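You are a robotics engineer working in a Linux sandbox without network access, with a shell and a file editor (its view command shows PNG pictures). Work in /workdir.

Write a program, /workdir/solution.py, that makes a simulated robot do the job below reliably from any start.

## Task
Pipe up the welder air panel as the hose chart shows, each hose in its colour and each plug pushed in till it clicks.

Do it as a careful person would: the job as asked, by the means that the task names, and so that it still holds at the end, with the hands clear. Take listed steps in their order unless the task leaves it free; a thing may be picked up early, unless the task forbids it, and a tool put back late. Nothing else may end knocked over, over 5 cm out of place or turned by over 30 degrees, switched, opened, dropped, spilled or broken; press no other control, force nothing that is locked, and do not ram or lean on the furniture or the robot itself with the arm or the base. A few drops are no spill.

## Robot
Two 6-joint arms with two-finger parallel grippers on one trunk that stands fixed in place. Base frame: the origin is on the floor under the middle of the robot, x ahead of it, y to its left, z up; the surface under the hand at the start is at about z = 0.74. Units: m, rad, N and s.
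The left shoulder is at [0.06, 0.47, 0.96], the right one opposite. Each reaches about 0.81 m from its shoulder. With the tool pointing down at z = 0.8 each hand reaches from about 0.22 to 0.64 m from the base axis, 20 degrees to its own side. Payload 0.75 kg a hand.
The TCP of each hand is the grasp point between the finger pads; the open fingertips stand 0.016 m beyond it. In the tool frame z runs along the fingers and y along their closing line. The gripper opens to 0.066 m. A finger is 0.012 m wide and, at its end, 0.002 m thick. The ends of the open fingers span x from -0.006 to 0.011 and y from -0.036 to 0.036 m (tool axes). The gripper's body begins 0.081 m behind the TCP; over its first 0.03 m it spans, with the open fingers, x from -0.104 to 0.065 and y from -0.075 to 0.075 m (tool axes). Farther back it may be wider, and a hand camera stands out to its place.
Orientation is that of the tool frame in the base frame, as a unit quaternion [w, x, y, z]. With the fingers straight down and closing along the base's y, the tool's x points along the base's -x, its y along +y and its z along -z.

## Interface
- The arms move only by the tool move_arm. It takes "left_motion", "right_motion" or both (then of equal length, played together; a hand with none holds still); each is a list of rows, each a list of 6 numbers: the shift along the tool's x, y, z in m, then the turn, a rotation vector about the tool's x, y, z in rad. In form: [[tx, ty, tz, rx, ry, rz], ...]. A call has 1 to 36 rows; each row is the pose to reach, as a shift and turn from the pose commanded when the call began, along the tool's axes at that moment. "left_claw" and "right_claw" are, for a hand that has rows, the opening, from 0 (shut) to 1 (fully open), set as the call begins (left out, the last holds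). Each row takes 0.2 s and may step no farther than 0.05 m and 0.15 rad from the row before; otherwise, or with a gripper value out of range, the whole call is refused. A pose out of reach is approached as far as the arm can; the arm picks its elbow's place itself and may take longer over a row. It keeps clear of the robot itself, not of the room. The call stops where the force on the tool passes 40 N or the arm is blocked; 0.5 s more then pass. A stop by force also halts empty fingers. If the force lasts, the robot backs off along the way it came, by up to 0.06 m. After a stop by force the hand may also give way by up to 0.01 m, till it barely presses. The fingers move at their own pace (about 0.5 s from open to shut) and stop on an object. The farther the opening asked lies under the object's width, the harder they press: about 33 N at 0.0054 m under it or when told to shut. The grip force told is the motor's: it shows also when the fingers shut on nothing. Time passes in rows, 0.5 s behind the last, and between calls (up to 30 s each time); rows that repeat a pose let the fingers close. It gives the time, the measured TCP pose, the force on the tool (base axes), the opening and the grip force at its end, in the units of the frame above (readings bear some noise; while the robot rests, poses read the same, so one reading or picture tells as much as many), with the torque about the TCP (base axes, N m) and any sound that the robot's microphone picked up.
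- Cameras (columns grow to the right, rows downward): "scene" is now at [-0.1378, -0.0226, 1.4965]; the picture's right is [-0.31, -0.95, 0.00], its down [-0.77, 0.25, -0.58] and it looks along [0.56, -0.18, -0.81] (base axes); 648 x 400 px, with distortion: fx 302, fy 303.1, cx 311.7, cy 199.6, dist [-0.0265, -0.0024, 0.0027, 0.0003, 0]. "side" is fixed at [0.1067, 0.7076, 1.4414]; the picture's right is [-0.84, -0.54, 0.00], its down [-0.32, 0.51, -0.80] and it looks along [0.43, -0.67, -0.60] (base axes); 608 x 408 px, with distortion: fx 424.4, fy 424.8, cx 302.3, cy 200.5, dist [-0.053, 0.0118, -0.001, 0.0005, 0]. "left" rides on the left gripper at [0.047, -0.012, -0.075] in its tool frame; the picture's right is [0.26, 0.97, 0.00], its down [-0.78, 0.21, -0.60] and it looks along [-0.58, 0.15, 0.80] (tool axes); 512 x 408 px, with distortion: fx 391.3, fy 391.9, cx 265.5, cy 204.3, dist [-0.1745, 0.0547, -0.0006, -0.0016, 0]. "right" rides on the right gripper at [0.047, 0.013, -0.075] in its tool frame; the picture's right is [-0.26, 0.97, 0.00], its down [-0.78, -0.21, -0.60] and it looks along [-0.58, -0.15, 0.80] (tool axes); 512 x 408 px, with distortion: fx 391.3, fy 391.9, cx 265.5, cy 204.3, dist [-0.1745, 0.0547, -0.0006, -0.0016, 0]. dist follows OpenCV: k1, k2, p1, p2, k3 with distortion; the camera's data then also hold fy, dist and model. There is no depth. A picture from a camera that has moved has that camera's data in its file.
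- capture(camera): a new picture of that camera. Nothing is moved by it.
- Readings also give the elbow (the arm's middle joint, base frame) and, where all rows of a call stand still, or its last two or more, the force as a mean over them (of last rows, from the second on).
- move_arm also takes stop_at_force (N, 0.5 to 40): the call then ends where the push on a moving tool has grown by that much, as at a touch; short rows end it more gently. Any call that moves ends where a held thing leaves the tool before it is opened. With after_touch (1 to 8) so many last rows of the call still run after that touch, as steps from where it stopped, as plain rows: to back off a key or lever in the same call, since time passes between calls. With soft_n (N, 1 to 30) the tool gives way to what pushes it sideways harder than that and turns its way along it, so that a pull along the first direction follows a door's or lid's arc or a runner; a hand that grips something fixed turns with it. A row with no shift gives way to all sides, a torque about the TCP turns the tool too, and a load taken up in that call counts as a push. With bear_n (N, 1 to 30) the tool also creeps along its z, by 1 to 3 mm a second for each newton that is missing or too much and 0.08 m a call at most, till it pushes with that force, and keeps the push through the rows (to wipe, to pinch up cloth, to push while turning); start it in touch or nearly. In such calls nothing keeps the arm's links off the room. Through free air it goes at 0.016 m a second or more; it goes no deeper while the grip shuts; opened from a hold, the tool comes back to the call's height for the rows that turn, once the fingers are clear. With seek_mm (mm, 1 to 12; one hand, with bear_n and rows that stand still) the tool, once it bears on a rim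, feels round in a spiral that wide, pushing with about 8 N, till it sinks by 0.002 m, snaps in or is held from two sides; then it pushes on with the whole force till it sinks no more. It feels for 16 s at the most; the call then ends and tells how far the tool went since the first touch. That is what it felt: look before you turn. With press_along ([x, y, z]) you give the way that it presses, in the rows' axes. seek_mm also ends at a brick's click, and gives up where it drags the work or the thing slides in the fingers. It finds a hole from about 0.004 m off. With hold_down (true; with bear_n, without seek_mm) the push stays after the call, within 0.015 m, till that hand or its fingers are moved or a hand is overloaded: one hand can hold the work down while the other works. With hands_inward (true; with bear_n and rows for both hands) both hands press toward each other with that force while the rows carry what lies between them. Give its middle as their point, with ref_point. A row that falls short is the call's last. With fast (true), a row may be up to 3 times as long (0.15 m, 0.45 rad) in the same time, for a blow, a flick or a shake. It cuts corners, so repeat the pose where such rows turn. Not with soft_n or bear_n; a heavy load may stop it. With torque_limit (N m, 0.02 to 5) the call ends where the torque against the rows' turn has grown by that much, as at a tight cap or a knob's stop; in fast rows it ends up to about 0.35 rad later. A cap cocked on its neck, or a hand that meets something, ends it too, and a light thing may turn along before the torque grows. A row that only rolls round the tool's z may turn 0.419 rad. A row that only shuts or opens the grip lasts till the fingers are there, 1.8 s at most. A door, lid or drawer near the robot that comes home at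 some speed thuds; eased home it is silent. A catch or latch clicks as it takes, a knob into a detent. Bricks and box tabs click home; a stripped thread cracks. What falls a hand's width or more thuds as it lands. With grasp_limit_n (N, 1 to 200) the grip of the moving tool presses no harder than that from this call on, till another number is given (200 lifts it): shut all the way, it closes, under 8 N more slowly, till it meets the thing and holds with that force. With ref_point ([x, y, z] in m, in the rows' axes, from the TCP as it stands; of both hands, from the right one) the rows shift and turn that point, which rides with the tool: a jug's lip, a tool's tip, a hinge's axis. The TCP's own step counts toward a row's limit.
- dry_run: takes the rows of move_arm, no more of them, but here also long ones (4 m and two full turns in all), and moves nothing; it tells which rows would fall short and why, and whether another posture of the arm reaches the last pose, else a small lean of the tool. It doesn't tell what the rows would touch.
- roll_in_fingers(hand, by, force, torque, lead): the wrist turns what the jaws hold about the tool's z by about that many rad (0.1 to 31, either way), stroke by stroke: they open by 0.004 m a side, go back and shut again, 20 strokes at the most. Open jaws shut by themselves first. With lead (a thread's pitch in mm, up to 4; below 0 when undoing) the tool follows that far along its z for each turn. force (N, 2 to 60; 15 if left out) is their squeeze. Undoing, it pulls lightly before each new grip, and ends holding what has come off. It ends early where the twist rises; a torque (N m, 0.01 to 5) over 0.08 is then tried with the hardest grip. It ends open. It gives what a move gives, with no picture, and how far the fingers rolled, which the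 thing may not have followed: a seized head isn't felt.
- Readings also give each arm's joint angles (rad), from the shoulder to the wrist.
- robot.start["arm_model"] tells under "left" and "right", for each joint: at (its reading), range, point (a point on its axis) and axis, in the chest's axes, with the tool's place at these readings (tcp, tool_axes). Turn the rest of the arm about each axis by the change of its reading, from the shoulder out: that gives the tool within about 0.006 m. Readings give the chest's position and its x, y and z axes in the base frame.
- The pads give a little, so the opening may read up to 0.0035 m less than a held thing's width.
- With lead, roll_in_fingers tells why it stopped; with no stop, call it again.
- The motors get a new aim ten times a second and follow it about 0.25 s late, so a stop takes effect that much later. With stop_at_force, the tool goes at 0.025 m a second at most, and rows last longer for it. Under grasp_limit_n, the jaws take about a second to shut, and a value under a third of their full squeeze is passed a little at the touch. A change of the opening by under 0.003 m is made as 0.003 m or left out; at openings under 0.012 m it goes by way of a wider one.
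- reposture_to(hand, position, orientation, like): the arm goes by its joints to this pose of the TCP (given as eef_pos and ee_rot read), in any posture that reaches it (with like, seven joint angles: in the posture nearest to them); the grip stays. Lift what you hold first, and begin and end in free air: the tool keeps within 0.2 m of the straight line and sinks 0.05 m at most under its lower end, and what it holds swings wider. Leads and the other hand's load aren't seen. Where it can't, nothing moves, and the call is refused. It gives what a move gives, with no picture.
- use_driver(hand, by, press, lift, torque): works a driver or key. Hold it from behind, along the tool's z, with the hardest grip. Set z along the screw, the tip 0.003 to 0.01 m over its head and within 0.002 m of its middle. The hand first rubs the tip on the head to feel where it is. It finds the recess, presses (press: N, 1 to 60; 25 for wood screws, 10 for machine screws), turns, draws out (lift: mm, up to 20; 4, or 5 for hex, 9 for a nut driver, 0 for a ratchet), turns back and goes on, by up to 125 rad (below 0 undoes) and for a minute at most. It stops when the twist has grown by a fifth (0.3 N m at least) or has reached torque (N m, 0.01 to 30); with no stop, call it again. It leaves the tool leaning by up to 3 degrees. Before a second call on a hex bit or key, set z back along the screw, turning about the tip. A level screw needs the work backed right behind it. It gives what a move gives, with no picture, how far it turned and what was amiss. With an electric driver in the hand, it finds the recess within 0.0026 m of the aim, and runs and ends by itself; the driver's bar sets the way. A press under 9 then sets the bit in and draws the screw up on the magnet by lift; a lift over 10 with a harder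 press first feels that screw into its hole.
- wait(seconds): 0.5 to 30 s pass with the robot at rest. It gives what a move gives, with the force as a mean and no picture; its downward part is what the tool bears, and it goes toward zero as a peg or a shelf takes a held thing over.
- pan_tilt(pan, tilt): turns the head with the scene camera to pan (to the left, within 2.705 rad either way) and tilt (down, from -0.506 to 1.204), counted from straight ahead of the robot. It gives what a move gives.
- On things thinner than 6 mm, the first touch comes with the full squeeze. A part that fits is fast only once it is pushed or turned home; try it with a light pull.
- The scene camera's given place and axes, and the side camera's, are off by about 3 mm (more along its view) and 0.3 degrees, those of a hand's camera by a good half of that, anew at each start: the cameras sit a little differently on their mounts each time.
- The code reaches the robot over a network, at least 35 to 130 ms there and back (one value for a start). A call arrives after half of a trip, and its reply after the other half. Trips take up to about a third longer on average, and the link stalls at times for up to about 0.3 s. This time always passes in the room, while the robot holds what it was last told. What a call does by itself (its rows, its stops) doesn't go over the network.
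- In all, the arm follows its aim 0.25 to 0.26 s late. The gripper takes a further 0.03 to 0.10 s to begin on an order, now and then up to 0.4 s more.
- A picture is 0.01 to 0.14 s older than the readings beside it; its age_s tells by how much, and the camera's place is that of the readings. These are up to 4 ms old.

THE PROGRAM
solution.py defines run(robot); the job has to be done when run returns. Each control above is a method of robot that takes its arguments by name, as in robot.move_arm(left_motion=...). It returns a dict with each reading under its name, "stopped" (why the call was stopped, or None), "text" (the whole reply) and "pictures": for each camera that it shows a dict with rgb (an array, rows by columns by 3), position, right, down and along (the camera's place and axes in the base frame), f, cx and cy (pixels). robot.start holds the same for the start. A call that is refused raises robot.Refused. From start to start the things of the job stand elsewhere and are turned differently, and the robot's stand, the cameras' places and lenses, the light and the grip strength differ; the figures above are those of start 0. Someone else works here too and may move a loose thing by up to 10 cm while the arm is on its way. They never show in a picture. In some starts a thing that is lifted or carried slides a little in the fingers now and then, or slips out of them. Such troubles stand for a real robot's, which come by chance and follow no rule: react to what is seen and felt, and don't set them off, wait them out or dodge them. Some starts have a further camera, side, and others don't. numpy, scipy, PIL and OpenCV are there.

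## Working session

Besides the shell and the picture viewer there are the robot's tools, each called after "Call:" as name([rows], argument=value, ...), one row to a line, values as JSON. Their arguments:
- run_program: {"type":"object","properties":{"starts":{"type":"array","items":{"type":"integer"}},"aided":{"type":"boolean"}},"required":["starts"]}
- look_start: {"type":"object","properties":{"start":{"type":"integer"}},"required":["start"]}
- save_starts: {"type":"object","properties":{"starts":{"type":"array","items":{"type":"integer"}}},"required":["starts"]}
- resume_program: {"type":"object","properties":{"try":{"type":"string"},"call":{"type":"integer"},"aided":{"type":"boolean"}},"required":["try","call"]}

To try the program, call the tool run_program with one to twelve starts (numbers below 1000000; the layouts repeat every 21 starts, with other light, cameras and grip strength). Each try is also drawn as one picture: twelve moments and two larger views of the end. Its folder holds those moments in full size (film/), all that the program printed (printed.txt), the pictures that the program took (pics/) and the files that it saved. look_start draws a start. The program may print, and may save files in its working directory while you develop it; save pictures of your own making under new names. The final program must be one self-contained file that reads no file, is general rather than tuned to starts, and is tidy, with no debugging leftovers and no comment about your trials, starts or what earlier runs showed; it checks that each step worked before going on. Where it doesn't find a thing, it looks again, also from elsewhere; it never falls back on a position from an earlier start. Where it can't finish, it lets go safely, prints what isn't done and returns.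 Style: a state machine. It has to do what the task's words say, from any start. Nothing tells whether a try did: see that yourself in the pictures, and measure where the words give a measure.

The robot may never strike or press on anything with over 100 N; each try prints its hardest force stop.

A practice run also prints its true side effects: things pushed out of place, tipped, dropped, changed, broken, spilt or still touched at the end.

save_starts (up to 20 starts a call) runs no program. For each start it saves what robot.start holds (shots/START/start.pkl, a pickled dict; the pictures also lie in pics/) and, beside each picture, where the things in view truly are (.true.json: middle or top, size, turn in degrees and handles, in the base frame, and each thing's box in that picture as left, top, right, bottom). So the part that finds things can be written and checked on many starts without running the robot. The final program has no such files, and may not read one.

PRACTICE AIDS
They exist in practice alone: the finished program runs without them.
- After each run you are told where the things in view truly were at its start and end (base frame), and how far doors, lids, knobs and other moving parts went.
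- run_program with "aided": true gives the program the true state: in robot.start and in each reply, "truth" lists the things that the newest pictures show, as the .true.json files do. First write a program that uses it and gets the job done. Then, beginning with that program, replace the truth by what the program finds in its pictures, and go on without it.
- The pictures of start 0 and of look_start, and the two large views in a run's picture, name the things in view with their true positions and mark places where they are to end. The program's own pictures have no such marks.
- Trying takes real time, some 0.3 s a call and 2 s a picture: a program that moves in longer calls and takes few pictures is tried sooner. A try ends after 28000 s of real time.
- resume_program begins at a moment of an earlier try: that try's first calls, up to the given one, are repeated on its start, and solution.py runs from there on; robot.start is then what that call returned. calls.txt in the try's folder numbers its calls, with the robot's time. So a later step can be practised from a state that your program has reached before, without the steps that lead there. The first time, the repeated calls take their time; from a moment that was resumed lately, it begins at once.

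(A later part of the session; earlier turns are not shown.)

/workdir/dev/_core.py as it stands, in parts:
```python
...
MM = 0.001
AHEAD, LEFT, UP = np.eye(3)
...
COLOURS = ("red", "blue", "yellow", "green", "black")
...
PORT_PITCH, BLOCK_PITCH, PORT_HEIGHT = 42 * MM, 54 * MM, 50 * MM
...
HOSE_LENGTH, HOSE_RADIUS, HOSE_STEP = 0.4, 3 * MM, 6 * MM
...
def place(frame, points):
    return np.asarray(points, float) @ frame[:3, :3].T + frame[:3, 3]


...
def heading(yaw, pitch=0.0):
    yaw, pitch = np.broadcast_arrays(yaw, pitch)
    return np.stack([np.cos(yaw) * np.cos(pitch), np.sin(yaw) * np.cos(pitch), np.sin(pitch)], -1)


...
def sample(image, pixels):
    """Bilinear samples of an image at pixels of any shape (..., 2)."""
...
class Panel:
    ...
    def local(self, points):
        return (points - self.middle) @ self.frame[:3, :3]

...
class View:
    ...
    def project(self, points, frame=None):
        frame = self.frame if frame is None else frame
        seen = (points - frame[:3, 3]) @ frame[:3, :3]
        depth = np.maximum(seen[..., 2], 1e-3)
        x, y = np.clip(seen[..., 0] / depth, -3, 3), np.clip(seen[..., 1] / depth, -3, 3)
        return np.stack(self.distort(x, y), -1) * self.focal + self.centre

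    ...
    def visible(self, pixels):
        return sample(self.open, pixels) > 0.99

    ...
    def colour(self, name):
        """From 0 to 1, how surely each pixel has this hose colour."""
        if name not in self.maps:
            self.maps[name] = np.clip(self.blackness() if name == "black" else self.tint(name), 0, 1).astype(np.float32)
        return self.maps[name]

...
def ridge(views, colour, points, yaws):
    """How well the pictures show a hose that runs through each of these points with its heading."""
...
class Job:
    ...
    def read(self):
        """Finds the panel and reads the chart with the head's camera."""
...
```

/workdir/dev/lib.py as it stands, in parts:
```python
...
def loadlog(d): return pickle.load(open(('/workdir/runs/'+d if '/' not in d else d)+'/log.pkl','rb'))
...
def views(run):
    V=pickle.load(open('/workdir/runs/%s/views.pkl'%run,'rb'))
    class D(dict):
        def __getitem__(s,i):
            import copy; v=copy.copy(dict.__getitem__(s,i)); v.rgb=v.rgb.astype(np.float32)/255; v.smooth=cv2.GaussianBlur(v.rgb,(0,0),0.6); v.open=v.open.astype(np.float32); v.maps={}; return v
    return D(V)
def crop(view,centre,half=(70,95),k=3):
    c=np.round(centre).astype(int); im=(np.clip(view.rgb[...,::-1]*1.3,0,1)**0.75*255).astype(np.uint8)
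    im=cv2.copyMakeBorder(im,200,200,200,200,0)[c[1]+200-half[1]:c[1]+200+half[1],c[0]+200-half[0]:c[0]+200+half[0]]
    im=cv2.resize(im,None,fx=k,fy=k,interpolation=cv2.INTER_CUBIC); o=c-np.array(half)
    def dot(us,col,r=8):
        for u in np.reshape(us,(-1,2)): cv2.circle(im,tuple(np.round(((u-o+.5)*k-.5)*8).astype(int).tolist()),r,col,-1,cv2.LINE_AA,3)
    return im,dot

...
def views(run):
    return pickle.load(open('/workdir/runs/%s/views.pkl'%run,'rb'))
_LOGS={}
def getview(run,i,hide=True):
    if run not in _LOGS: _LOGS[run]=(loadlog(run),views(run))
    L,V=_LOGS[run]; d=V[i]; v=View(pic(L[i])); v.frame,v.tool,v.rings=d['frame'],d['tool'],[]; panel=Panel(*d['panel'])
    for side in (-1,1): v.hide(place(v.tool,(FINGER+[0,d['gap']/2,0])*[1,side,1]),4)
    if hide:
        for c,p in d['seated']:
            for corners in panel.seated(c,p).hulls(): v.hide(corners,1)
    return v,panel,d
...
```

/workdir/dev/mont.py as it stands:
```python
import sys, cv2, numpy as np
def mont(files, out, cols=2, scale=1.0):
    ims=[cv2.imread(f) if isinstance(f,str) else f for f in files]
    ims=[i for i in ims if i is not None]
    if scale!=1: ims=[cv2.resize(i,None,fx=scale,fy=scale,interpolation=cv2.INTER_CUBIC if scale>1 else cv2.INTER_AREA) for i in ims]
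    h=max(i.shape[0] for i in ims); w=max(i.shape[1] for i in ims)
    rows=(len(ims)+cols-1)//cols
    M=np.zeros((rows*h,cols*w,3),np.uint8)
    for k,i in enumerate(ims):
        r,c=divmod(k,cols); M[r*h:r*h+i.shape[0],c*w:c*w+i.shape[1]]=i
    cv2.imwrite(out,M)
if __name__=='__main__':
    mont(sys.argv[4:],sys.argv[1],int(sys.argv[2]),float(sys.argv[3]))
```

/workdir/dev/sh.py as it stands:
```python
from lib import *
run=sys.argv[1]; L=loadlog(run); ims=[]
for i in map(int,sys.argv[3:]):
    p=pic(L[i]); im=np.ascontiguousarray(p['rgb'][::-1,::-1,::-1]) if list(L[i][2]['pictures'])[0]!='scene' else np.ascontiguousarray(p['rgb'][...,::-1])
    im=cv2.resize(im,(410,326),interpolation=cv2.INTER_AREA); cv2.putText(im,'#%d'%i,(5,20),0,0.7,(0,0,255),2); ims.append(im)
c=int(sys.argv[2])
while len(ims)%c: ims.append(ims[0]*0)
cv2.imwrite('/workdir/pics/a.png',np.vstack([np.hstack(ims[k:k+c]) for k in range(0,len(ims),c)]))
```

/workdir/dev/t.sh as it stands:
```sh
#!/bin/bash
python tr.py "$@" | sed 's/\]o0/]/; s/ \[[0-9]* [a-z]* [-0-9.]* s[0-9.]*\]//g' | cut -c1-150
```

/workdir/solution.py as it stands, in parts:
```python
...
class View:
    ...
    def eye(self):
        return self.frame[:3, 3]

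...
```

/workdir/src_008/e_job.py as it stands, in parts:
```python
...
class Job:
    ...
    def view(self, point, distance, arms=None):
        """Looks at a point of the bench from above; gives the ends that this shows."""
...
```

```bash
cd /workdir/dev; ./t.sh 031_start134 | head -34; cat tail.py
```

```text
red15 t=47 #22 r 0.00 c0.3 at [-91 -212 7]/-9/1 s0.96 leash 121 >[-140 -448 8] g4.5
yellow4 t=83 #40 r 0.00 c0.0 at [-160 102 7]/11/-2 s0.97 leash 97 >[-140 -88 8] g4.5
blue13 t=118 #58 r 0.00 c1.2 at [-90 -294 7]/-15/1 s0.97 leash 55 >[-140 -392 8] g3.7
green10 t=152 #76 r 0.00 c0.1 at [-61 59 6]/-7/1 s0.95 leash 103 >[-140 -168 8] g4.5
blue3 t=193 #96 l 0.00 c0.0 at [-61 216 7]/-12/-0 s0.96 leash 97 >[-140 112 8] g4.8
red2 t=224 #114 l 0.55 c0.1 at [-68 383 7]/11/2 s0.97 >[-63 375 8] g14.7 {-1.2,0.6>16.5 f32/12!}
red1 t=260 #145 l 0.55 c0.0 at [-91 394 5]/48/2 s1.00 g14.7 {-0.6,-0.0>16.7 f24/15!}
blue3 t=298 #175 l 0.55 o21 c3.9 at [-139 101 7]/-13/0 s0.96 >[-48 113 8]o1 g15.0 {0.2,-0.5>15.6 f24/15!}
blue0 t=332 #202 l 0.55 c0.4 at [-114 64 8]/-61/-0 s0.96 g14.7 {-0.6,0.2>17.6 f32/14!}
black5 t=376 #233 r 0.65 c1.7 at [-52 -27 7]/-17/1 s0.62 >[-64 -4 8] g14.7 {-0.6,-0.4>18.3 f50/14!}
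black6 t=431 #271 r 0.65 o44 c0.3 at [-67 -30 7]/-45/0 s0.64 g14.7 {0.9,0.6>18.1 f32/13!}
yellow7 t=470 #300 r 0.65 r-0.06 c1.2 at [-125 -79 8]/14/1 s0.95 >[-63 -99 8]o1 g14.8
 !t=481 #310 align: the hand did not arrive
 SET_DOWN yellow7 t=483 #311
yellow7 t=505 #321 r 0.65 c0.2 at [-99 -83 8]/1/3 s0.93 >[-63 -99 8]o1 g14.7 {-0.8,-0.1>15.8 f24/13!}
 RECALL yellow4 t=539 #351
yellow7 t=549 #355 r 0.55 c0.0 at [-13 21 51]/-1/-1 s0.86 RECALLED g14.4 {?,?>-23.3 f30/-5 pop}
 SET_DOWN yellow7 t=559 #366
yellow7 t=572 #373 r 0.25 c0.9 at [-107 17 8]/17/3 s0.99 leash 115 >[-140 8 8] g4.3
yellow7 t=606 #394 r 0.55 c0.0 at [-140 21 7]/0/1 s0.96 >[-40 -69 8]o1 g14.6 {0.9,0.5>17.3 f32/15!}
yellow4 t=663 #438 r b-1 0.75 r0.06 c11.1 at [-173 -253 8]/33/1 s0.95 g14.8 {0.9,-0.3>15.9 f24/15!}
yellow9 t=707 #469 r 0.00 c0.0 at [-164 -107 7]/-84/0 s0.95 leash 97 >[-140 -312 8] g4.2 <#478 stop r19>
 !t=716 #469 relay: the move was stopped
 SET_DOWN yellow9 t=720 #478
yellow11 t=754 #495 r 0.25 c0.9 at [-31 -63 7]/2/1 s0.95 leash 79 >[-140 -288 7] g4.1 <#504 stop r16>
 !t=762 #495 relay: the move was stopped
 SET_DOWN yellow11 t=766 #504
yellow11 t=801 #522 r 0.00 c0.0 at [-111 -41 7]/33/2 s0.98 leash 91 >[-140 -288 7] g5.5 <#530   heard: thud | stopped in row 14 (right hand): the held
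 !t=808 #522 relay: the move was stopped
yellow9 t=843 #545 r 0.00 c1.0 at [-116 -6 6]/75/2 s1.00 leash 61 >[-140 -288 7] g4.5 <#553 stop r22>
 !t=851 #545 relay: the move was stopped
 SET_DOWN yellow9 t=856 #553
yellow9 t=874 #561 r 0.00 c0.3 at [-103 -64 7]/85/-3 s0.95 leash 79 >[-140 -288 7] g0.0


# ---- development recorder ----
import pickle as _pk, time as _tm, traceback as _tb
_inner_run = run
_LIMIT = LIMIT_PLACEHOLDER
_REC = None
def _n(v, k=1000, d=1): return '[' + ' '.join('%.*f' % (d, k * x) for x in np.ravel(v)) + ']'
def _show(p): return '%s %s yaw %.0f pitch %.0f s %.2f' % (p.colour, _n(p.seam), np.degrees(np.arctan2(p.axis[1], p.axis[0])), np.degrees(np.arcsin(p.axis[2])), p.score)
class _Rec:
    def __init__(s, robot):
        s._r = robot; s.start = robot.start; s.Refused = robot.Refused; s.log = []; s.clock = 0; s.views = {}; s.truth = []; s.job = None; s.f = None
        s._add('start', {}, robot.start)
    def _add(s, name, kw, r):
        d = {k: v for k, v in r.items() if k != 'pictures'}
        d['pictures'] = {c: {k: (v if k != 'rgb' else cv2.imencode('.png', v)[1].tobytes()) for k, v in p.items()} for c, p in r.get('pictures', {}).items()}
        s.log.append((name, kw, d)); s.clock = r.get('clock', s.clock)
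        if name == 'capture': s.truth = [t for t in r.get('truth', []) if 'plug' in t['name']]
    def __getattr__(s, name):
        f = getattr(s._r, name)
        def g(**kw):
            r = f(**kw); s._add(name, kw, r)
            ex = [l for l in r['text'].split(chr(10)) if not l.startswith(('clock', 'left_', 'right_', 'chest', 'head', 'taken', 'stops so far')) and 'allow a turn' not in l]
            if ex or name != 'move_arm' and kw.get('camera') not in HANDS: print('    #%d' % (len(s.log) - 1), name, kw.get('camera', ''), ' | '.join(ex))
            return r
        return g
def _true(p):
    T = [t for t in _REC.truth if np.linalg.norm(np.array(t['centre']) - p.seam) < 0.02]
    if not T: return ''
    t = min(T, key=lambda t: np.linalg.norm(np.array(t['centre']) - p.seam)); a = heading(np.radians(t['yaw'] + 90), np.radians(90 - t['tilt']))
    return ' TRUE d%s yaw %.0f pitch %.0f' % (_n(p.seam - np.array(t['centre']) + 0.001 * a), (t['yaw'] + 270) % 360 - 180, 90 - t['tilt'])
def _wrap(cls, name, after=None, before=None):
    f = getattr(cls, name)
    def g(self, *a, **k):
        if before:
            r = before(self, *a, **k)
            if r is not None: return r
        r = f(self, *a, **k)
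        if after: after(self, r, *a, **k)
        return r
    setattr(cls, name, g)
def _state(name):
    def b(j):
        _REC.job = j
        if name == 'choose' and (_LIMIT < 16 and sum(e.seated for e in j.ends) >= _LIMIT or _REC.clock - _REC.log[0][2]['clock'] > 85 * _LIMIT + 60): return State.FINISH
        p = j.way
        print('%s %s t=%.0f #%d' % (name.upper(), '%s%d' % (j.end.colour, j.end.port) if name != 'choose' and j.end else '', _REC.clock, len(_REC.log) - 1), ('%s b%d tilt %.2f roll %.2f skew %.1f open %.0f cost %.1f at %s%s' % (p.arm.hand[0], p.branch, p.tilt, p.roll, p.skew, p.opening * 1000, p.cost, _loc(p.target if p.leash and j.step is None else j.end.plug), (' leash %.0f' % (p.leash * 1000) if p.leash else '') + (' RECALLED' if j.end.recalled else '') + ('' if j.step is None else ' land %s over %d' % (_loc(j.step.landing), j.step.port is not None and (j.step.landing.seam - j.step.goal.seam)[1] * (j.end.partner.port - j.end.port) > 0)))) if name == 'grasp' else 'roll %.2f' % j.roll if name == 'align' else '')
    _wrap(Job, name, before=b)
def _loc(p): return '%s/%.0f/%.0f s%.2f' % (_n(_REC.job.panel.local(p.seam) + [0, 0, PORT_HEIGHT], d=0), np.degrees(np.arctan2(p.axis[1], p.axis[0])), np.degrees(np.arcsin(p.axis[2])), p.score)
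for _s in State:
    if _s is not State.DONE: _state(_s.name.lower())
def _moved(a, r, goals, **k):
    g = goals[-1]
    print('    move', a.hand[0], _n(g[:3, 3], d=0), 'err', _n((a.tool - g)[:3, 3]), 'F', _n(a.force, 1, 0), 'gap %.1f' % (a.gap * 1000), 'q', _n(a.joints, 1, 2))
_wrap(Arm, 'move', _moved)
def _gave(a, r, force, point): _REC.f = np.linalg.norm(force)
_wrap(Arm, 'give', _gave)
def _slid(a, r, goal, lead, pulse=False):
    if a.held is None: return print('    feel err', _n((a.tool - goal)[:3, 3]), 'z %.1f' % (1000 * a.tool[2, 3]), 'F', _n(a.force, 1, 0))
    print('    push tip', _n(_REC.job.tip_error()), 'F', _n(a.force, 1), 'gap %.1f' % (a.gap * 1000), 'f %s' % ('%.0f' % _REC.f if _REC.f is not None else '-')); _REC.f = None
_wrap(Arm, 'slide', _slid)
def _looked(a, v, hidden=()):
    j = _REC.job; i = len(_REC.log) - 1
    _REC.views[i] = dict(frame=v.frame, tool=v.tool, gap=a.gap, hand=a.hand, panel=a.calibration.state[:4].copy(), state=a.calibration.state.copy(), held=a.held and (a.held.colour, a.held.seam, a.held.axis, a.held.score), seated=[(e.colour, e.port) for e in j.ends if e.seated], end=j.end and (j.end.colour, j.end.port))
    print('  #%d look rings %s' % (i, [int(r) for r in v.rings]), '' if a.held is None else 'held %s pitch %.1f yaw %.1f s %.2f tip %s%s' % (_n(a.held.at(GRIP_STATION) - GRIP), np.degrees(np.arctan2(a.held.axis[2], -a.held.axis[0]) - j.way.tilt), np.degrees(a.held.axis[1]), a.held.score, _n(j.tip_error()), _true(a.held.moved(v.tool))))
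_wrap(Arm, 'look', _looked)
def _noted(j, r, view, colours=None):
    for e in j.ends:
        if e.__dict__.pop('_new', 0): print('      %s%d' % ('*' if e is j.end else ' ', e.port), e.colour, _loc(e.plug), 'SEATED' if e.seated else '', _true(e.plug))
_wrap(Job, 'note', _noted)
_wrap(End, 'see', lambda e, r, p: setattr(e, '_new', 1))
_wrap(Job, 'set_down', lambda j, r: print('    laid', _loc(j.end.plug)))
_wrap(Arm, 'grip', lambda a, r, o: print('    grip gap %.1f' % (a.gap * 1000), 'force', _REC.log[-1][2].get(a.hand + '_gripper_force')))
def _strayed(j, r):
    globals().get('_X', {})['spots'] = r
    if len(r): P = j.panel.local(r[:, :3]); print('      strays', len(r), 'from', _n(P.min(0)[:2], d=0), 'to', _n(P.max(0)[:2], d=0))
_wrap(Job, 'strays', _strayed)
_fip = find_in_port
def find_in_port(view, colour, panel, port):
    p = _fip(view, colour, panel, port)
    print('      NOTE port %d %s' % (port, colour), 'none' if p is None else 'depth %.1f s%.2f' % (1000 * (panel.depth(p, port) - SEATED_DEPTH), p.score))
    return p
EXTRA_PLACEHOLDER
def run(robot):
    import sys
    global _REC
    _REC = rec = _Rec(robot); t = _tm.time(); out = sys.stdout; sys.stdout = open('trace.txt', 'w'); np.set_printoptions(suppress=True, linewidth=200); err = ''
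    try:
        _inner_run(rec)
        rec.capture(camera='scene')
    except Exception:
        print(_tb.format_exc()); err = _tb.format_exc()[-300:]
    finally:
        _pk.dump(rec.log, open('log.pkl', 'wb')); _pk.dump(rec.views, open('views.pkl', 'wb')); sys.stdout.close(); sys.stdout = out
        print('NOT' if not all(e.seated for e in rec.job.ends) else 'ALL', 'seated', sum(e.seated for e in rec.job.ends), 'setbacks', sum(e.setbacks for e in rec.job.ends), 'clock %.0f real %.0f' % (rec.clock, _tm.time() - t), err)
```

```bash
cd /workdir; awk '/^RELEASE yellow7 t=6/{f=1} f{print} /^GRASP yellow4 t=663/{exit}' runs/031_start134/trace.txt | grep -v "^    move\|NOTE" | cut -c1-150 | head -60; cat src/c_arm.py | sed -n 120,318p
```

```text
RELEASE yellow7 t=632 #419 
    grip gap 24.6 force 0.0
CHOOSE  t=636 #422 
FIND yellow4 t=636 #422 
  #424 look rings [8, 9, 10, 11] 
       9 yellow [-162 -104 6]/-77/0 s0.94  
       8 green [-76 -123 7]/-28/2 s0.97  
       10 green [-133 -197 7]/-46/1 s0.95  
  #426 look rings [4, 8, 9] 
       9 yellow [-162 -104 7]/-77/1 s0.95  
       8 green [-76 -123 7]/-28/2 s0.99  
  #428 look rings [9, 10, 11, 12, 13] 
       9 yellow [-161 -104 7]/-77/-1 s0.95  
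       11 yellow [-195 -223 8]/28/1 s0.98  
       8 green [-76 -123 7]/-28/2 s0.97  
  #430 look rings [8, 9, 10, 11, 12, 13] 
       9 yellow [-161 -103 8]/-80/3 s0.97  
       8 green [-76 -123 7]/-28/2 s0.94  
  #432 look rings [4] 
       9 yellow [-163 -101 7]/-80/2 s0.70  
  #434 look rings [11, 12, 13, 14] 
       13 blue [-145 -388 7]/-1/-4 s0.69  
      *4 yellow [-174 -254 8]/35/2 s0.97  
       9 yellow [-162 -103 8]/-78/1 s0.84  
       11 yellow [-196 -222 8]/29/2 s1.00  
       10 green [-132 -197 7]/-47/1 s0.96  
CHOOSE  t=655 #434 
PLAN yellow4 t=655 #434 
APPROACH yellow4 t=655 #434 
    #435 reposture_to  
  #438 look rings [10, 11, 12] 
      *4 yellow [-173 -253 8]/33/1 s0.95  
       9 yellow [-162 -102 8]/-79/-1 s0.62  
       11 yellow [-195 -221 8]/27/0 s0.88  
GRASP yellow4 t=663 #438 r b-1 tilt 0.75 roll 0.06 skew 0.0 open 27 cost 11.1 at [-173 -253 8]/33/1 s0.95
            return []
        _, rings, (slopes, weight, surprise) = min(fits, key=lambda entry: entry[0])
        gain = self.spread[:, slots] @ slopes.T @ weight
        self.state = self.state + gain @ surprise
        self.spread = self.spread - gain @ slopes @ self.spread[slots]
        return sorted(rings)


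class Arm:
    """One arm: what it reads, where it truly is, what it holds, and moves in true poses."""

    # How far each joint gives way to a torque, in rad per N m.
    GIVE = np.array([4.7, 3.6, 2.5, 16, 4.5, 30]) * 1e-3

    def __init__(self, robot, hand):
        self.robot, self.hand = robot, hand
        self.side = 1 if hand == "left" else -1
        self.chain = Chain(robot.start["arm_model"][hand], robot.start["chest position"], self.side)
        self.calibration = self.held = None
        self.clicked = False
        self.take(robot.start)
        self.aim, self.astray = self.read, True
        self.mount = np.linalg.inv(self.read) @ View(robot.start["pictures"][hand]).frame

    def take(self, reply):
        w, x, y, z = reply[self.hand + "_ee_rot"]
        self.branch = 1 if reply[self.hand + "_joint angles"][5] > 0 else -1
        self.read = pose(Rotation.from_quat([x, y, z, w]).as_matrix(), reply[self.hand + "_eef_pos"])
        self.gap, self.clock = reply[self.hand + "_finger_gap"], reply["clock"]
        self.force = np.array(reply[self.hand + "_ft_force"])
        self.listen(reply)

    def listen(self, reply):
        """Notes whether a plug has clicked home, and has not popped out again."""
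        heard = str(reply.get("heard"))
        self.clicked = (self.clicked or "snap" in heard or "click" in heard) and "pop" not in heard

    @property
    def joints(self):
        return self.chain.inverse(self.read, self.branch)

    @property
    def errors(self):
        return np.zeros(6) if self.calibration is None else self.calibration.errors(self)

    @property
    def tool(self):
        return self.chain.forward(self.joints + self.errors)

    def lags(self, joints):
        """How far friction and weight make each joint trail its aim when it rises and when it falls."""
        lever = self.chain.upper * np.sin(joints[1] + self.chain.crank)
        return 1e-3 * np.array([[4, 1 - 25 * lever, 0.5, 2, 5, 1.5], [-4, -24 - 95 * lever, -11.5, -2, -4, -1.5]])

    def give(self, force, point):
        """How far each joint gives way when this point of the tool presses with this force."""
        return self.GIVE * (force @ jacobian(lambda joints: place(self.chain.forward(joints), point), self.joints + self.errors))

    def solve(self, goal, branch):
        """The joint readings at which the tool is truly at goal, or None if the arm works badly there."""
        joints = self.chain.inverse(goal, branch)
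        if joints is None:
            return None
        joints = joints - self.errors
        inside = np.all((joints > self.chain.low + 0.04) & (joints < self.chain.high - 0.04))
        return joints if inside and joints[2] > 0.6 and branch * joints[4] > 0.2 and abs(joints[3]) < 2.5 else None

    def resting(self, joints):
        """The pose to command so that the arm comes to rest at these joint readings."""
        return self.chain.forward(joints + self.lags(joints).mean(0))

    def jump(self, joints):
        """Goes to a posture by the joints, after which the commanded pose is known exactly."""
        if joints is None:
            raise Trouble("the pose is out of reach")
        aim = self.resting(joints)
        x, y, z, w = Rotation.from_matrix(aim[:3, :3]).as_quat().tolist()
        reply = self.robot.reposture_to(hand=self.hand, position=aim[:3, 3].tolist(), orientation=[w, x, y, z],
                                        like=np.insert(joints, 2, 0).tolist())
        self.take(reply)
        self.aim, self.astray = aim, False
        if reply["stopped"]:
            self.aim, self.astray = self.resting(self.joints), True
            raise Trouble("the arm was stopped: " + str(reply["stopped"]))

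    def send(self, aims, opening=None):
        """Commands read poses, one a row."""
        steps = [np.linalg.inv(self.aim) @ aim for aim in aims]
        order = {self.hand + "_motion": [np.append(step[:3, 3], turn_vector(step[:3, :3])).tolist() for step in steps]}
        if opening is not None:
            order[self.hand + "_claw"] = float(np.clip(opening / FULL_OPENING, 0, 1))
        reply = self.robot.move_arm(**order)
        self.take(reply)
        self.aim = aims[-1]
        if "now the measured one" in reply["text"]:
            self.aim, self.astray = self.resting(self.joints), True
        return reply

    @property
    def lead(self):
        """How far each joint's aim is ahead of it now."""
        return self.chain.inverse(self.aim, self.branch) - self.joints

    def slide(self, goal, lead, pulse=False):
        """One short step to a true pose with this lead, which is exact while no joint turns back.

        A pulse stays there for a moment only and takes the step back.
        """
        joints = self.chain.inverse(goal, self.branch)
        if joints is None:
            raise Trouble("the pose is out of reach")
        aim = self.chain.forward(joints - self.errors + lead)
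        aims = [between(self.aim, aim, share) for share in shares(self.aim, aim, 0.04, 0.12)]
        return self.send(aims + [aim, aim] + aims[::-1] + [self.aim] if pulse else aims)

    def grip(self, opening):
        self.send([self.aim] * 2, opening)

    def path(self, goals, step):
        """Joint angles along straight lines through true poses; bad stretches are bridged by the joints."""
        stations, tool = [self.joints], self.tool
        for goal in goals:
            for share in shares(tool, goal, step, 0.12):
                joints = self.solve(between(tool, goal, share), self.branch)
                if joints is not None:
                    count = int(np.abs(joints - stations[-1]).max() / 0.2) + 1
                    stations += list(np.linspace(stations[-1], joints, count + 1)[1:])
            tool = goal
        if joints is None:
            raise Trouble("the pose is out of reach")
        return stations

    def move(self, goals, step=0.028, opening=None):
        """Moves the tool through true poses, leading each joint by its lag."""
        stations = self.path(goals, step)
        way, aims = np.zeros(6), [self.aim]
        for before, joints in zip(stations, stations[1:]):
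            way = np.where(np.abs(joints - before) > 7e-4, np.sign(joints - before), way)
            rising, falling = self.lags(joints)
            aim = self.chain.forward(joints + (rising * (1 + way) + falling * (1 - way)) / 2)
            aims += [between(aims[-1], aim, share) for share in shares(aims[-1], aim, 0.048, 0.145)]
        for first in range(1, len(aims), 36):
            reply = self.send(aims[first:first + 36], opening)
            if reply["stopped"]:
                break
        return reply

    def travel(self, goals, **options):
        """A move through free air, which has to arrive."""
        reply = self.move(goals, **options)
        if reply["stopped"]:
            raise Trouble("the move was stopped: " + str(reply["stopped"]))
        if np.linalg.norm((self.tool - goals[-1])[:3, 3]) > 0.02:
            self.astray = True
            raise Trouble("the hand did not arrive")

    def feel(self, goals):
        """Goes down through true poses in short steps, until the fingers stand on something."""
        for goal in goals:
            before = self.aim
            self.slide(goal, self.lead)
            if self.force[2] > 9 or self.astray:
                break
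        if self.force[2] > 9 and not self.astray:
            self.send([before])

    def look(self, hidden=()):
        """A picture from the hand's camera, placed where it truly is, with these plugs blanked out.

        It also measures how the held plug lies between the fingers.
        """
        reply = self.robot.capture(camera=self.hand)
        self.listen(reply)
        view = View(reply["pictures"][self.hand])
        self.read = view.frame @ np.linalg.inv(self.mount)
        self.calibration.fade(self)
        view.tool, view.frame = self.calibration.frames(self)
        for side in (-1, 1):
            view.hide(place(view.tool, (FINGER + [0, self.gap / 2, 0]) * [1, side, 1]), 4)
        held = [] if self.held is None else [fit_held(view, self.held).moved(view.tool)]
        view.bare = view.open.copy()
        for plug in held + list(hidden):
            for corners in plug.hulls():
                view.hide(corners, 1)
        before = view.frame
        view.rings = self.calibration.learn(self, view)
        view.tool, view.frame = self.calibration.frames(self)
        for plug in held:
            self.held = plug.moved(np.linalg.inv(view.tool) @ view.frame @ np.linalg.inv(before))
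        return view


def shares(first, second, step, angle):
    """Equal parts of the way between two poses, none longer than step or turning more than angle."""
    spin = np.linalg.norm(turn_vector(first[:3, :3].T @ second[:3, :3]))
    count = int(np.ceil(max(np.linalg.norm((second - first)[:3, 3]) / step, spin / angle, 1e-6)))
    return np.arange(1, count + 1) / count
```

```bash
cd /workdir/dev; cat > c1.py <<'E'
from lib import *
import re
def crossing(view, upper, lower, spots):
    pixels = view.project(spots)
    spots = spots[(sample(view.colour(upper), pixels) > 0.7) & view.visible(pixels)]
    if not len(spots): return 0, None
    best=(0,None)
    for yaw in np.radians(np.arange(0, 180, 10)):
        yaws = np.full(len(spots), yaw)
        shown = np.array([np.minimum(*(ridge([view], lower, spots + side * along * MM * heading(yaw), yaws) for side in (1, -1))) for along in range(6, 28, 3)])
        runs = ndimage.minimum_filter1d(shown, 3, axis=0, mode='constant').max(0)
        bare = np.max([sample(view.colour(lower), view.project(spots + side*MM*heading(yaw+np.pi/2))) for side in (-2.5,0,2.5)],axis=0)
        s=runs-bare
        if s.max()>best[0]: best=(s.max(),spots[s.argmax()])
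    return best
if __name__=='__main__':
  out=[]
  for run in sys.argv[1:]:
    V=views(run); idx=sorted(V)[:6]
    for i in idx:
        v,panel,d=getview(run,i)
        grid=np.mgrid[-0.36:-0.01:2*MM,-0.6:0.6:2*MM,-PORT_HEIGHT:0].reshape(3,-1).T
        spots=place(panel.frame,grid+HOSE_RADIUS*UP); px=v.project(spots); ok=v.visible(px); spots,px=spots[ok],px[ok]
        for a,b in itertools.permutations(COLOURS,2):
            near=sample(ndimage.maximum_filter(v.colour(b),31),px)>0.6
            s,p=crossing(v,a,b,spots[near])
            if s>0.15:
                print(run,i,a,'over',b,'%.2f'%s,np.round(panel.local(p)[:2]*1000))
                im,dot=crop(v,v.project(p),(40,40),2); dot(v.project(p),(255,0,255),14); im=np.ascontiguousarray(im[::-1,::-1]); cv2.putText(im,'%s %s>%s %.2f'%(run[-3:],a[:3],b[:3],s),(2,12),0,0.42,(0,0,0),1,cv2.LINE_AA); out.append((s,im))
    _=__import__('lib')._LOGS.clear()
  ims=[im for s,im in sorted(out,key=lambda e:-e[0])][:64]
  while len(ims)%8: ims.append(ims[0]*0)
  cv2.imwrite('/workdir/pics/a.png',np.vstack([np.hstack(ims[k:k+8]) for k in range(0,len(ims),8)]))
E
ls ../runs | sed 's/_start.*//' | uniq -c | tail -8; time python c1.py $(ls ../runs | grep -E '^(031|028|026)_') | wc -l
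```

```text
      1 024
      1 025
     12 026
      3 027
     12 028
      1 029
      1 030
     12 031
1026
real	1m17.315s
user	1m15.761s
sys	0m1.198s
```

View /workdir/pics/a.png

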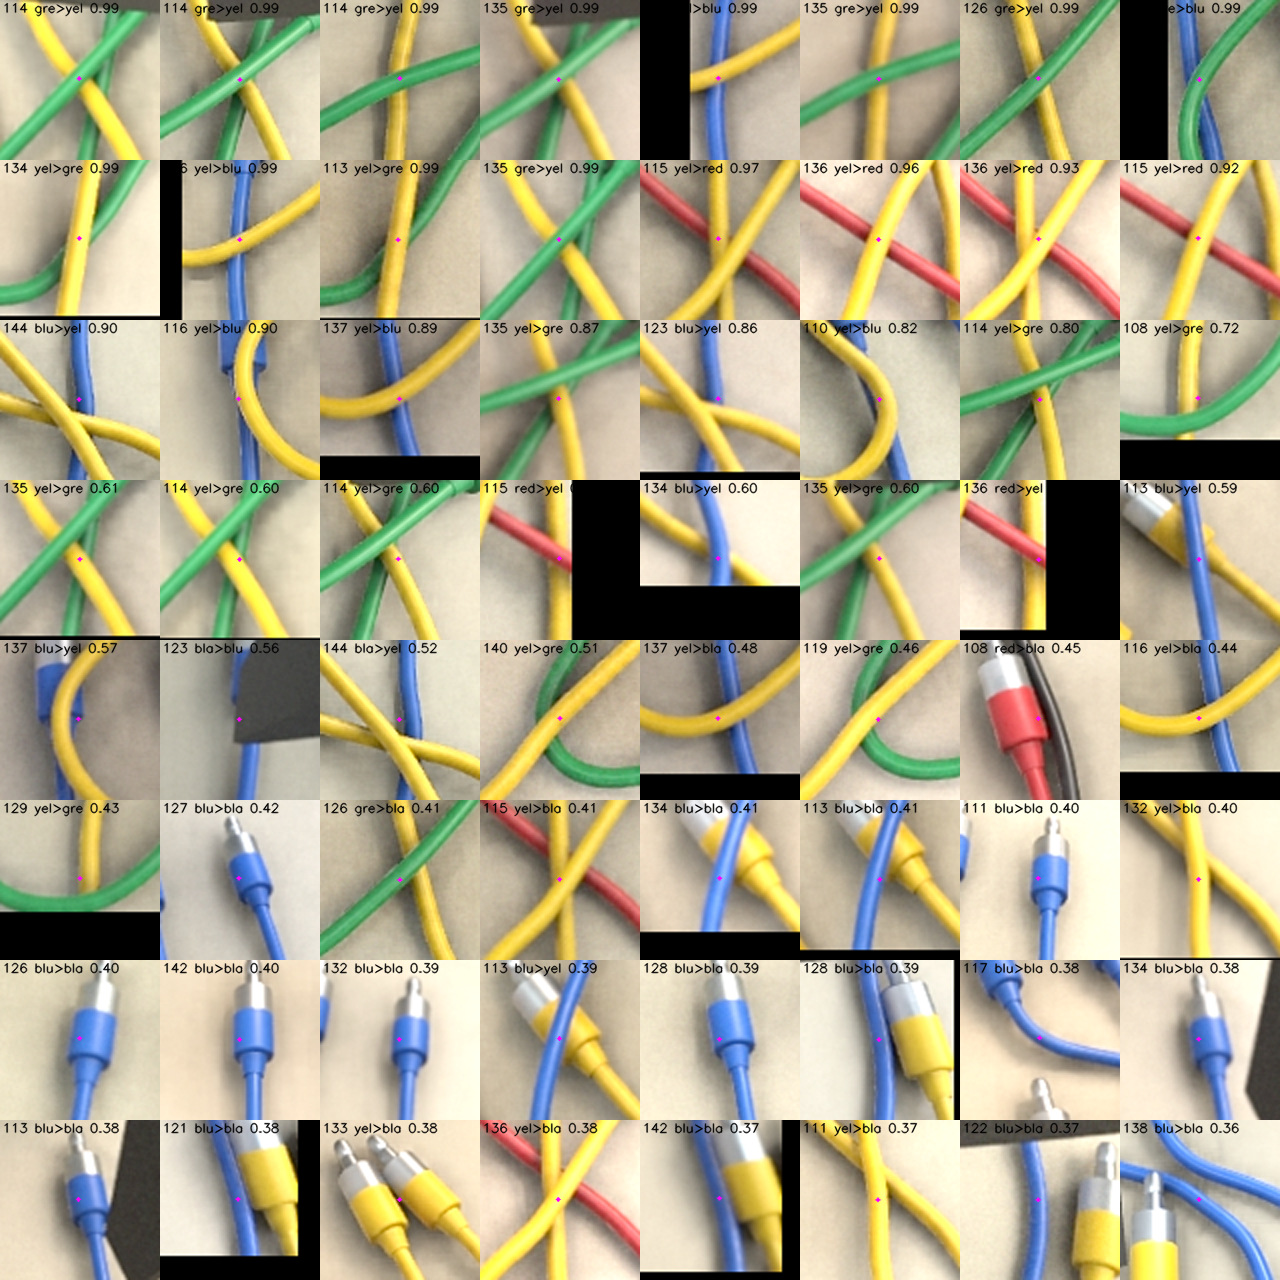

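```bash
cd /workdir/dev; python - <<'E'
import re
s=open('c1.py').read()
a=s.index('def crossing'); b=s.index("if __name__")
s=s[:a]+'''def crossing(view, upper, lower, spots):
    pixels = view.project(spots)
    spots = spots[(sample(view.colour(upper), pixels) > 0.7) & view.visible(pixels)]
    if not len(spots): return 0, None
    either = ndimage.maximum_filter(np.maximum(view.colour(upper), view.colour(lower)), 3)
    best=(0,None)
    for yaw in np.radians(np.arange(0, 180, 10)):
        sides = []
        for side in (1, -1):
            points = spots + side * np.arange(2, 30, 2)[:, None, None] * MM * heading(yaw)
            unbroken = np.minimum.accumulate(sample(either, view.project(points)) > 0.5)
            shown = ridge([view], lower, points.reshape(-1, 3), np.full(points[..., 0].size, yaw)).reshape(unbroken.shape)
            sides.append(ndimage.minimum_filter1d(shown * unbroken, 4, axis=0, mode="constant").max(0))
        across = spots + np.arange(-4, 5, 2)[:, None, None] * MM * heading(yaw + np.pi / 2)
        s = np.min(sides, axis=0) - sample(view.colour(lower), view.project(across)).max(0)
        if s.max()>best[0]: best=(s.max(),spots[s.argmax()])
    return best
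'''+s[b:]
s=s.replace('[:64]','[:40]')
open('c1.py','w').write(s)
E
time python c1.py $(ls ../runs | grep -E '^(031|028|026)_') | wc -l; for r in 026_start115 026_start114 031_start135 026_start116 031_start137 028_start123 031_start144; do echo $r; ./t.sh $r | head -7 | cut -c1-110; done
```

```text
539
026_start115

blue0 t=49 #21 l 0.00 c0.5 at [-131 293 8]/15/4 s0.84 leash 85 >[-140 448 8] g4.5
black5 t=84 #37 l 0.25 c1.2 at [-46 -25 7]/-2/1 s0.94 leash 103 >[-140 168 8] g5.3
yellow4 t=134 #61 l 0.00 c0.2 at [-102 169 7]/-28/0 s0.98 leash 103 >[-140 248 8] g4.5
red12 t=177 #83 r 0.00 c0.0 at [-129 -168 7]/35/2 s1.00 leash 103 >[-140 -488 8] g4.5
green10 t=212 #101 r 0.65 c0.5 at [-85 30 7]/12/1 s0.95 >[-71 13 8] g14.6 {0.0,0.6>2.5 f6/23} {-0.2,-0.4>16.8 
green8 t=257 #142 r 0.65 r-0.06 c1.3 at [-56 -8 7]/34/1 s0.96 g14.6 {1.0,0.0>17.2 f58/16 STOP STOP!}
026_start114

red15 t=50 #22 r 0.00 c0.0 at [-94 -163 7]/20/2 s0.99 leash 97 >[-140 -488 8] g4.8
blue0 t=96 #42 l 0.00 c0.0 at [-130 252 7]/2/-0 s0.99 leash 97 >[-140 488 8] g4.5
yellow4 t=129 #60 l 0.00 c0.3 at [-90 160 7]/18/0 s1.00 leash 79 >[-140 248 8] g4.5
green8 t=170 #80 r 0.25 c2.8 at [-122 115 8]/-17/10 s0.96 leash 85 >[-140 -152 8] g5.1
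black5 t=206 #98 r 0.65 c2.0 at [-114 -28 7]/-35/0 s0.71 >[-63 -3 8] g14.7 {-1.2,-0.3>16.9 f32/18 STOP!}
 RECALL black6 t=248 #134
031_start135

blue0 t=41 #21 l 0.00 c0.0 at [-128 253 7]/2/1 s0.99 leash 97 >[-140 488 8] g4.7
yellow4 t=74 #40 l 0.00 c0.3 at [-88 158 8]/17/0 s0.92 leash 79 >[-140 248 8] g4.3
red15 t=109 #59 r 0.00 c0.0 at [-94 -162 8]/20/2 s0.84 leash 97 >[-140 -448 8] g4.7
green8 t=149 #80 l 0.00 c0.4 at [-154 142 7]/-28/0 s0.94 leash 73 >[-140 88 8] g4.3
black5 t=177 #97 l 0.25 c1.1 at [-113 -28 7]/-33/-1 s0.85 leash 115 >[-140 168 8] g5.0
yellow9 t=214 #118 r b-1 0.85 c3.5 at [-73 -219 7]/22/3 s0.84 >[-70 -193 8] g14.6 {-1.0,0.2>17.3 f41/15!}
026_start116

red15 t=52 #22 r 0.00 c0.0 at [-64 -161 7]/-14/-0 s0.90 leash 97 >[-140 -488 8] g4.6
blue0 t=101 #48 l 0.00 c0.0 at [-172 263 7]/24/2 s0.69 leash 97 >[-140 448 8] g4.6
yellow7 t=135 #67 l 0.00 c0.0 at [-69 122 7]/-41/1 s0.97 leash 97 >[-140 272 8] g4.3
green10 t=175 #87 r 0.00 c0.8 at [-152 30 7]/2/-0 s0.98 leash 103 >[-140 -128 8] g4.6
black5 t=215 #107 l 0.55 c0.0 at [-118 -21 7]/-7/0 s0.83 >[-71 -13 8] g14.6 {0.2,0.3>17.5 f32/14!}
black6 t=248 #137 l 0.65 r0.12 c3.5 at [-43 -9 7]/-30/-0 s0.77 g14.6 {-0.8,0.3>19.0 f41/15!}
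031_start137

red15 t=48 #22 r 0.00 c0.0 at [-63 -161 8]/-13/0 s0.83 leash 97 >[-140 -488 8] g4.4
blue0 t=99 #49 l 0.00 c0.0 at [-173 264 7]/24/2 s0.67 leash 97 >[-140 448 8] g4.4
yellow7 t=132 #67 l 0.00 c0.0 at [-84 113 7]/-37/2 s0.96 leash 97 >[-140 272 8] g4.6
green10 t=172 #88 r 0.00 c1.0 at [-150 31 8]/2/-0 s0.99 leash 91 >[-140 -128 8] g4.4
black5 t=212 #109 l 0.55 c0.0 at [-117 -21 7]/-8/1 s0.79 >[-55 7 8] g14.6 {-1.4,0.8>18.6 f58/16 STOP!}
black6 t=253 #143 l 0.65 r0.12 c1.3 at [-27 15 7]/-21/0 s0.83 g14.8 {0.5,-0.6>16.1 f32/15!}
028_start123

red15 t=54 #23 r 0.00 c0.0 at [-86 -148 7]/-21/0 s0.98 leash 97 >[-140 -488 8] g4.4
blue0 t=88 #43 l 0.00 c0.0 at [-114 263 7]/1/-0 s0.91 leash 97 >[-140 488 8] g4.8
green10 t=128 #63 r 0.25 c3.5 at [-48 -43 7]/18/1 s0.98 leash 49 >[-139 -127 8] g4.4 <#73 stop r6>
 !t=136 #63 relay: the move was stopped
 SET_DOWN green10 t=138 #73 <#74 stop r6>
yellow7 t=162 #84 l 0.00 c0.0 at [-124 162 7]/-1/0 s0.99 leash 97 >[-140 248 8] g4.4
031_start144

red15 t=53 #23 r 0.00 c0.0 at [-87 -147 7]/-21/1 s0.99 leash 97 >[-140 -488 8] g4.8
blue0 t=86 #43 l 0.00 c0.0 at [-114 262 7]/1/-0 s1.01 leash 97 >[-140 488 8] g4.8
green10 t=126 #64 r 0.25 c3.3 at [-48 -43 7]/18/1 s0.98 leash 49 >[-140 -128 8] g4.4 <#73 stop r6>
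 !t=134 #64 relay: the move was stopped
 SET_DOWN green10 t=135 #73
green8 t=151 #81 r 0.25 c2.9 at [-96 13 8]/17/-0 s0.80 leash 85 >[-140 -152 8] g5.1
real	0m59.085s
user	0m57.348s
sys	0m1.558s
```

View /workdir/pics/a.png

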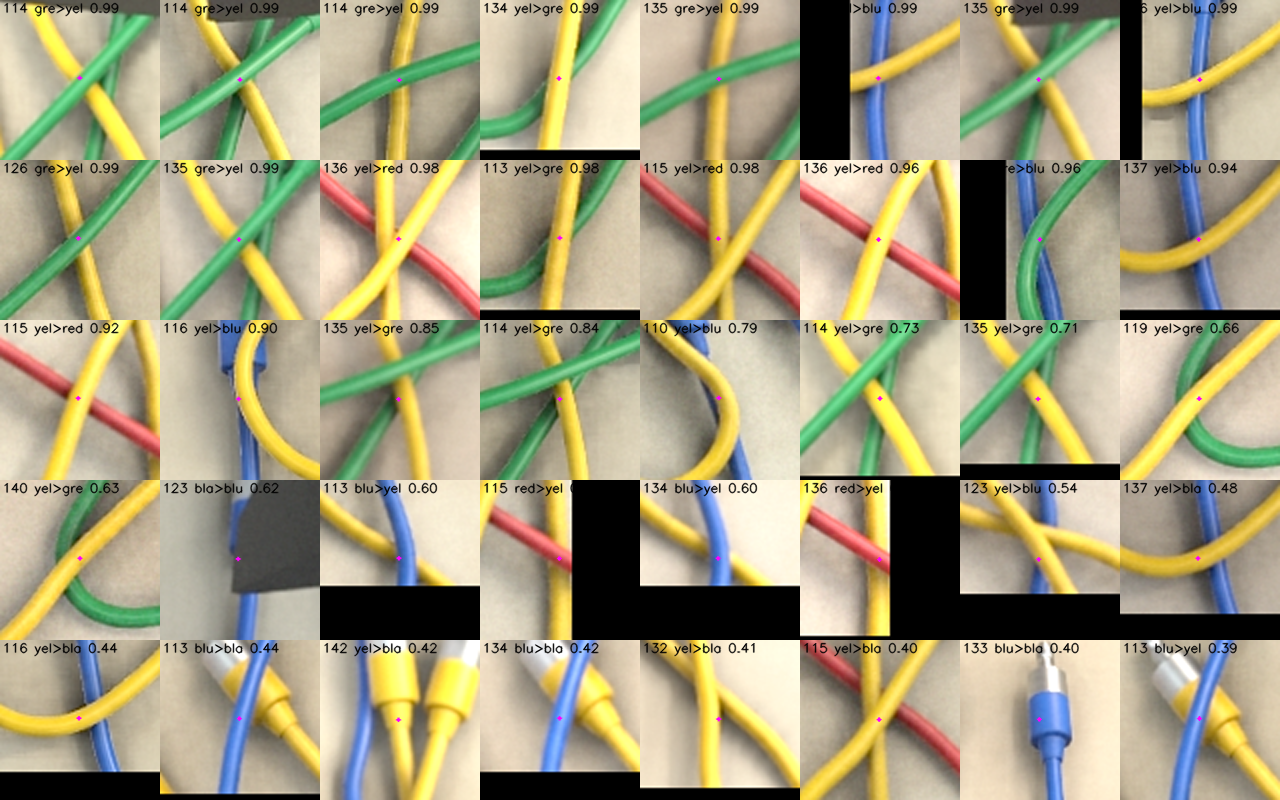

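```bash
cd /workdir; ls runs/031_start136 runs/031_start136/film | head -40; cat runs/031_start136/printed.txt | tail -30 | cut -c1-250; grep -n -A26 "^GRASP red12" runs/031_start136/trace.txt | head -40 | cut -c1-170; cd dev; python sh.py 031_start136 3 $(python - <<'E'
from lib import *
V=sorted(views('031_start136')); print(*[i for i in V if 50<i<58][:1], *[i for i in V if 228<i<262][:8])
E
)
```

```text
runs/031_start136:
calls.txt
film
film.png
log.pkl
pics
printed.txt
solution.py
trace.txt
views.pkl

runs/031_start136/film:
00_0s.png
01_79s.png
02_133s.png
03_275s.png
04_527s.png
05_732s.png
06_1007s.png
07_1242s.png
08_1703s.png
09_2329s.png
10_2584s.png
11_2792s.png
NOT seated 8 setbacks 46 clock 2792 real 3354 
99:GRASP red12 t=79 #40 r b1 tilt 0.00 roll 0.00 skew 0.0 open 27 cost 0.0 at [-129 -170 7]/35/2 s1.01 leash 103 land [-140 -488 8]/-0/0 s0.00 over 0
100-    move r [328 -230 773] err [-0.3 0.3 0.2] F [1 2 4] gap 27.0 q [0.76 0.42 2.06 -0.09 0.64 0.13]
101-    feel err [-1.2 0.7 -0.4] z 765.8 F [1 1 4]
102-    feel err [-0.6 0.2 0.9] z 763.1 F [0 1 3]
103-    feel err [0.6 0.9 0.3] z 760.0 F [1 2 4]
104-    feel err [0.0 -0.0 -0.6] z 757.1 F [1 2 4]
105-    feel err [-0.8 -0.8 -0.2] z 755.5 F [-2 -1 4]
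106-    feel err [-0.7 -0.9 1.2] z 755.4 F [-3 -3 7]
107-    grip gap 4.6 force 32.4
108-RELAY red12 t=87 #48 
109-    #49 move_arm  heard: thud
110-    move r [368 -429 1028] err [1.8 0.1 -0.6] F [8 2 0] gap 4.6 q [0.16 -0.15 1.85 -0.08 1.42 0.09]
111-    move r [297 -509 763] err [2.0 -0.6 1.2] F [2 1 4] gap 4.6 q [-0.13 0.22 2.51 -0.09 0.39 -0.19]
112-    grip gap 23.7 force 0.1
113-    move r [298 -509 880] err [-1.2 -0.3 0.7] F [0 1 -6] gap 23.7 q [-0.13 -0.18 2.42 -0.08 0.88 -0.20]
114-FIND red12 t=99 #52 
115-    move r [291 -490 911] err [-1.0 0.1 -0.4] F [0 -1 -6] gap 65.8 q [-0.06 -0.28 2.39 -0.08 1.01 -0.14]
116-  #54 look rings [] 
117-       15 red [-138 -493 8]/10/2 s0.99  
118-       14 blue [-70 -397 8]/13/1 s0.71  
119-      strays 7 from [-266 -512] to [-170 -498]
120-    move r [261 -478 911] err [0.8 -1.0 -0.2] F [7 -1 -2] gap 65.8 q [-0.02 -0.38 2.48 -0.08 1.03 -0.58]
121-  #56 look rings [12, 13, 14, 15] 
122-      *12 red [-138 -493 8]/9/2 s1.00  
123-       15 red [-154 -408 8]/26/0 s1.00  
124-       13 blue [-80 -357 8]/10/2 s0.99  
125-       14 blue [-70 -399 8]/12/2 s1.00  
```

View /workdir/runs/031_start136/film.png

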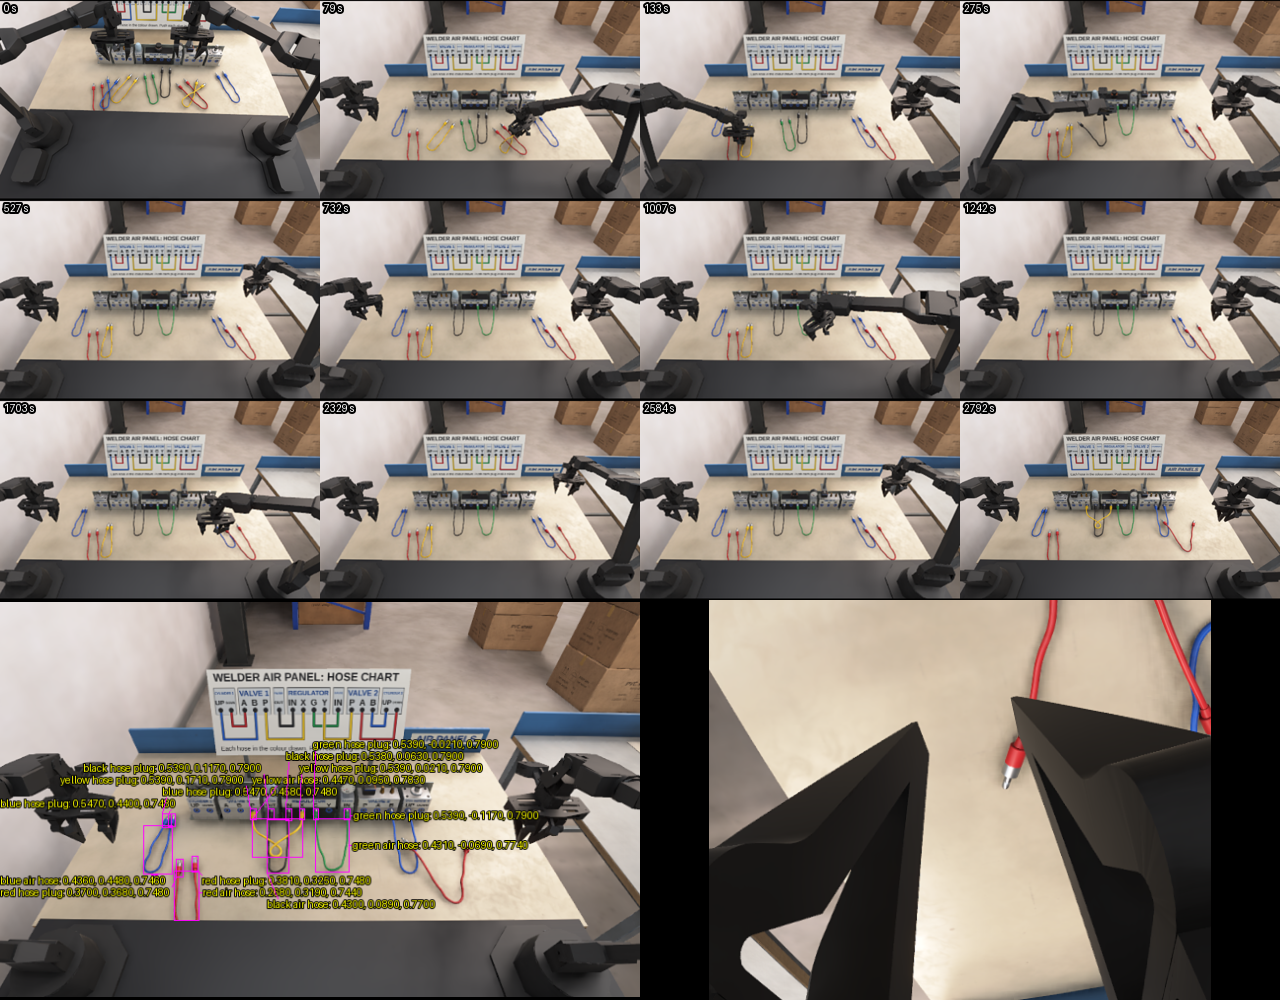

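```bash
cd /workdir/dev; python - <<'E'
from lib import *
L=loadlog('031_start136'); rows=L[49][1]['right_motion']; print(len(rows), [k for k in L[0][2]['pictures']])
open('/workdir/solution.py','w').write('''
import numpy as np, cv2
from scipy.spatial.transform import Rotation as R
ROWS=%r
def P(r):
    m=np.eye(4); m[:3,3]=r[:3]; m[:3,:3]=R.from_rotvec(r[3:]).as_matrix(); return m
def run(robot):
    base=np.eye(4); ims=[]
    for k in range(0,len(ROWS),3):
        ps=[np.linalg.inv(base)@P(r) for r in ROWS[k:k+3]]
        r=robot.move_arm(right_motion=[list(map(float,np.r_[p[:3,3],R.from_matrix(p[:3,:3]).as_rotvec()])) for p in ps])
        base=P(ROWS[k:k+3][-1]); print(k,r['right_eef_pos'],r.get('heard'))
        ims.append(cv2.resize(robot.capture(camera='scene')['pictures']['scene']['rgb'][150:370,300:600,::-1].copy(),None,fx=1.4,fy=1.4))
    while len(ims)%%3: ims.append(ims[0]*0)
    cv2.imwrite('m.png',np.vstack([np.hstack(ims[k:k+3]) for k in range(0,len(ims),3)]))
'''%rows)
E
sed -n 47,52p ../runs/031_start136/calls.txt | cut -c1-120
```

```text
20 ['scene', 'right', 'left', 'side']
47 85.4 s move_arm
48 87.0 s move_arm
49 91.6 s move_arm
50 95.8 s move_arm
51 97.0 s move_arm
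52 98.8 s move_arm
```

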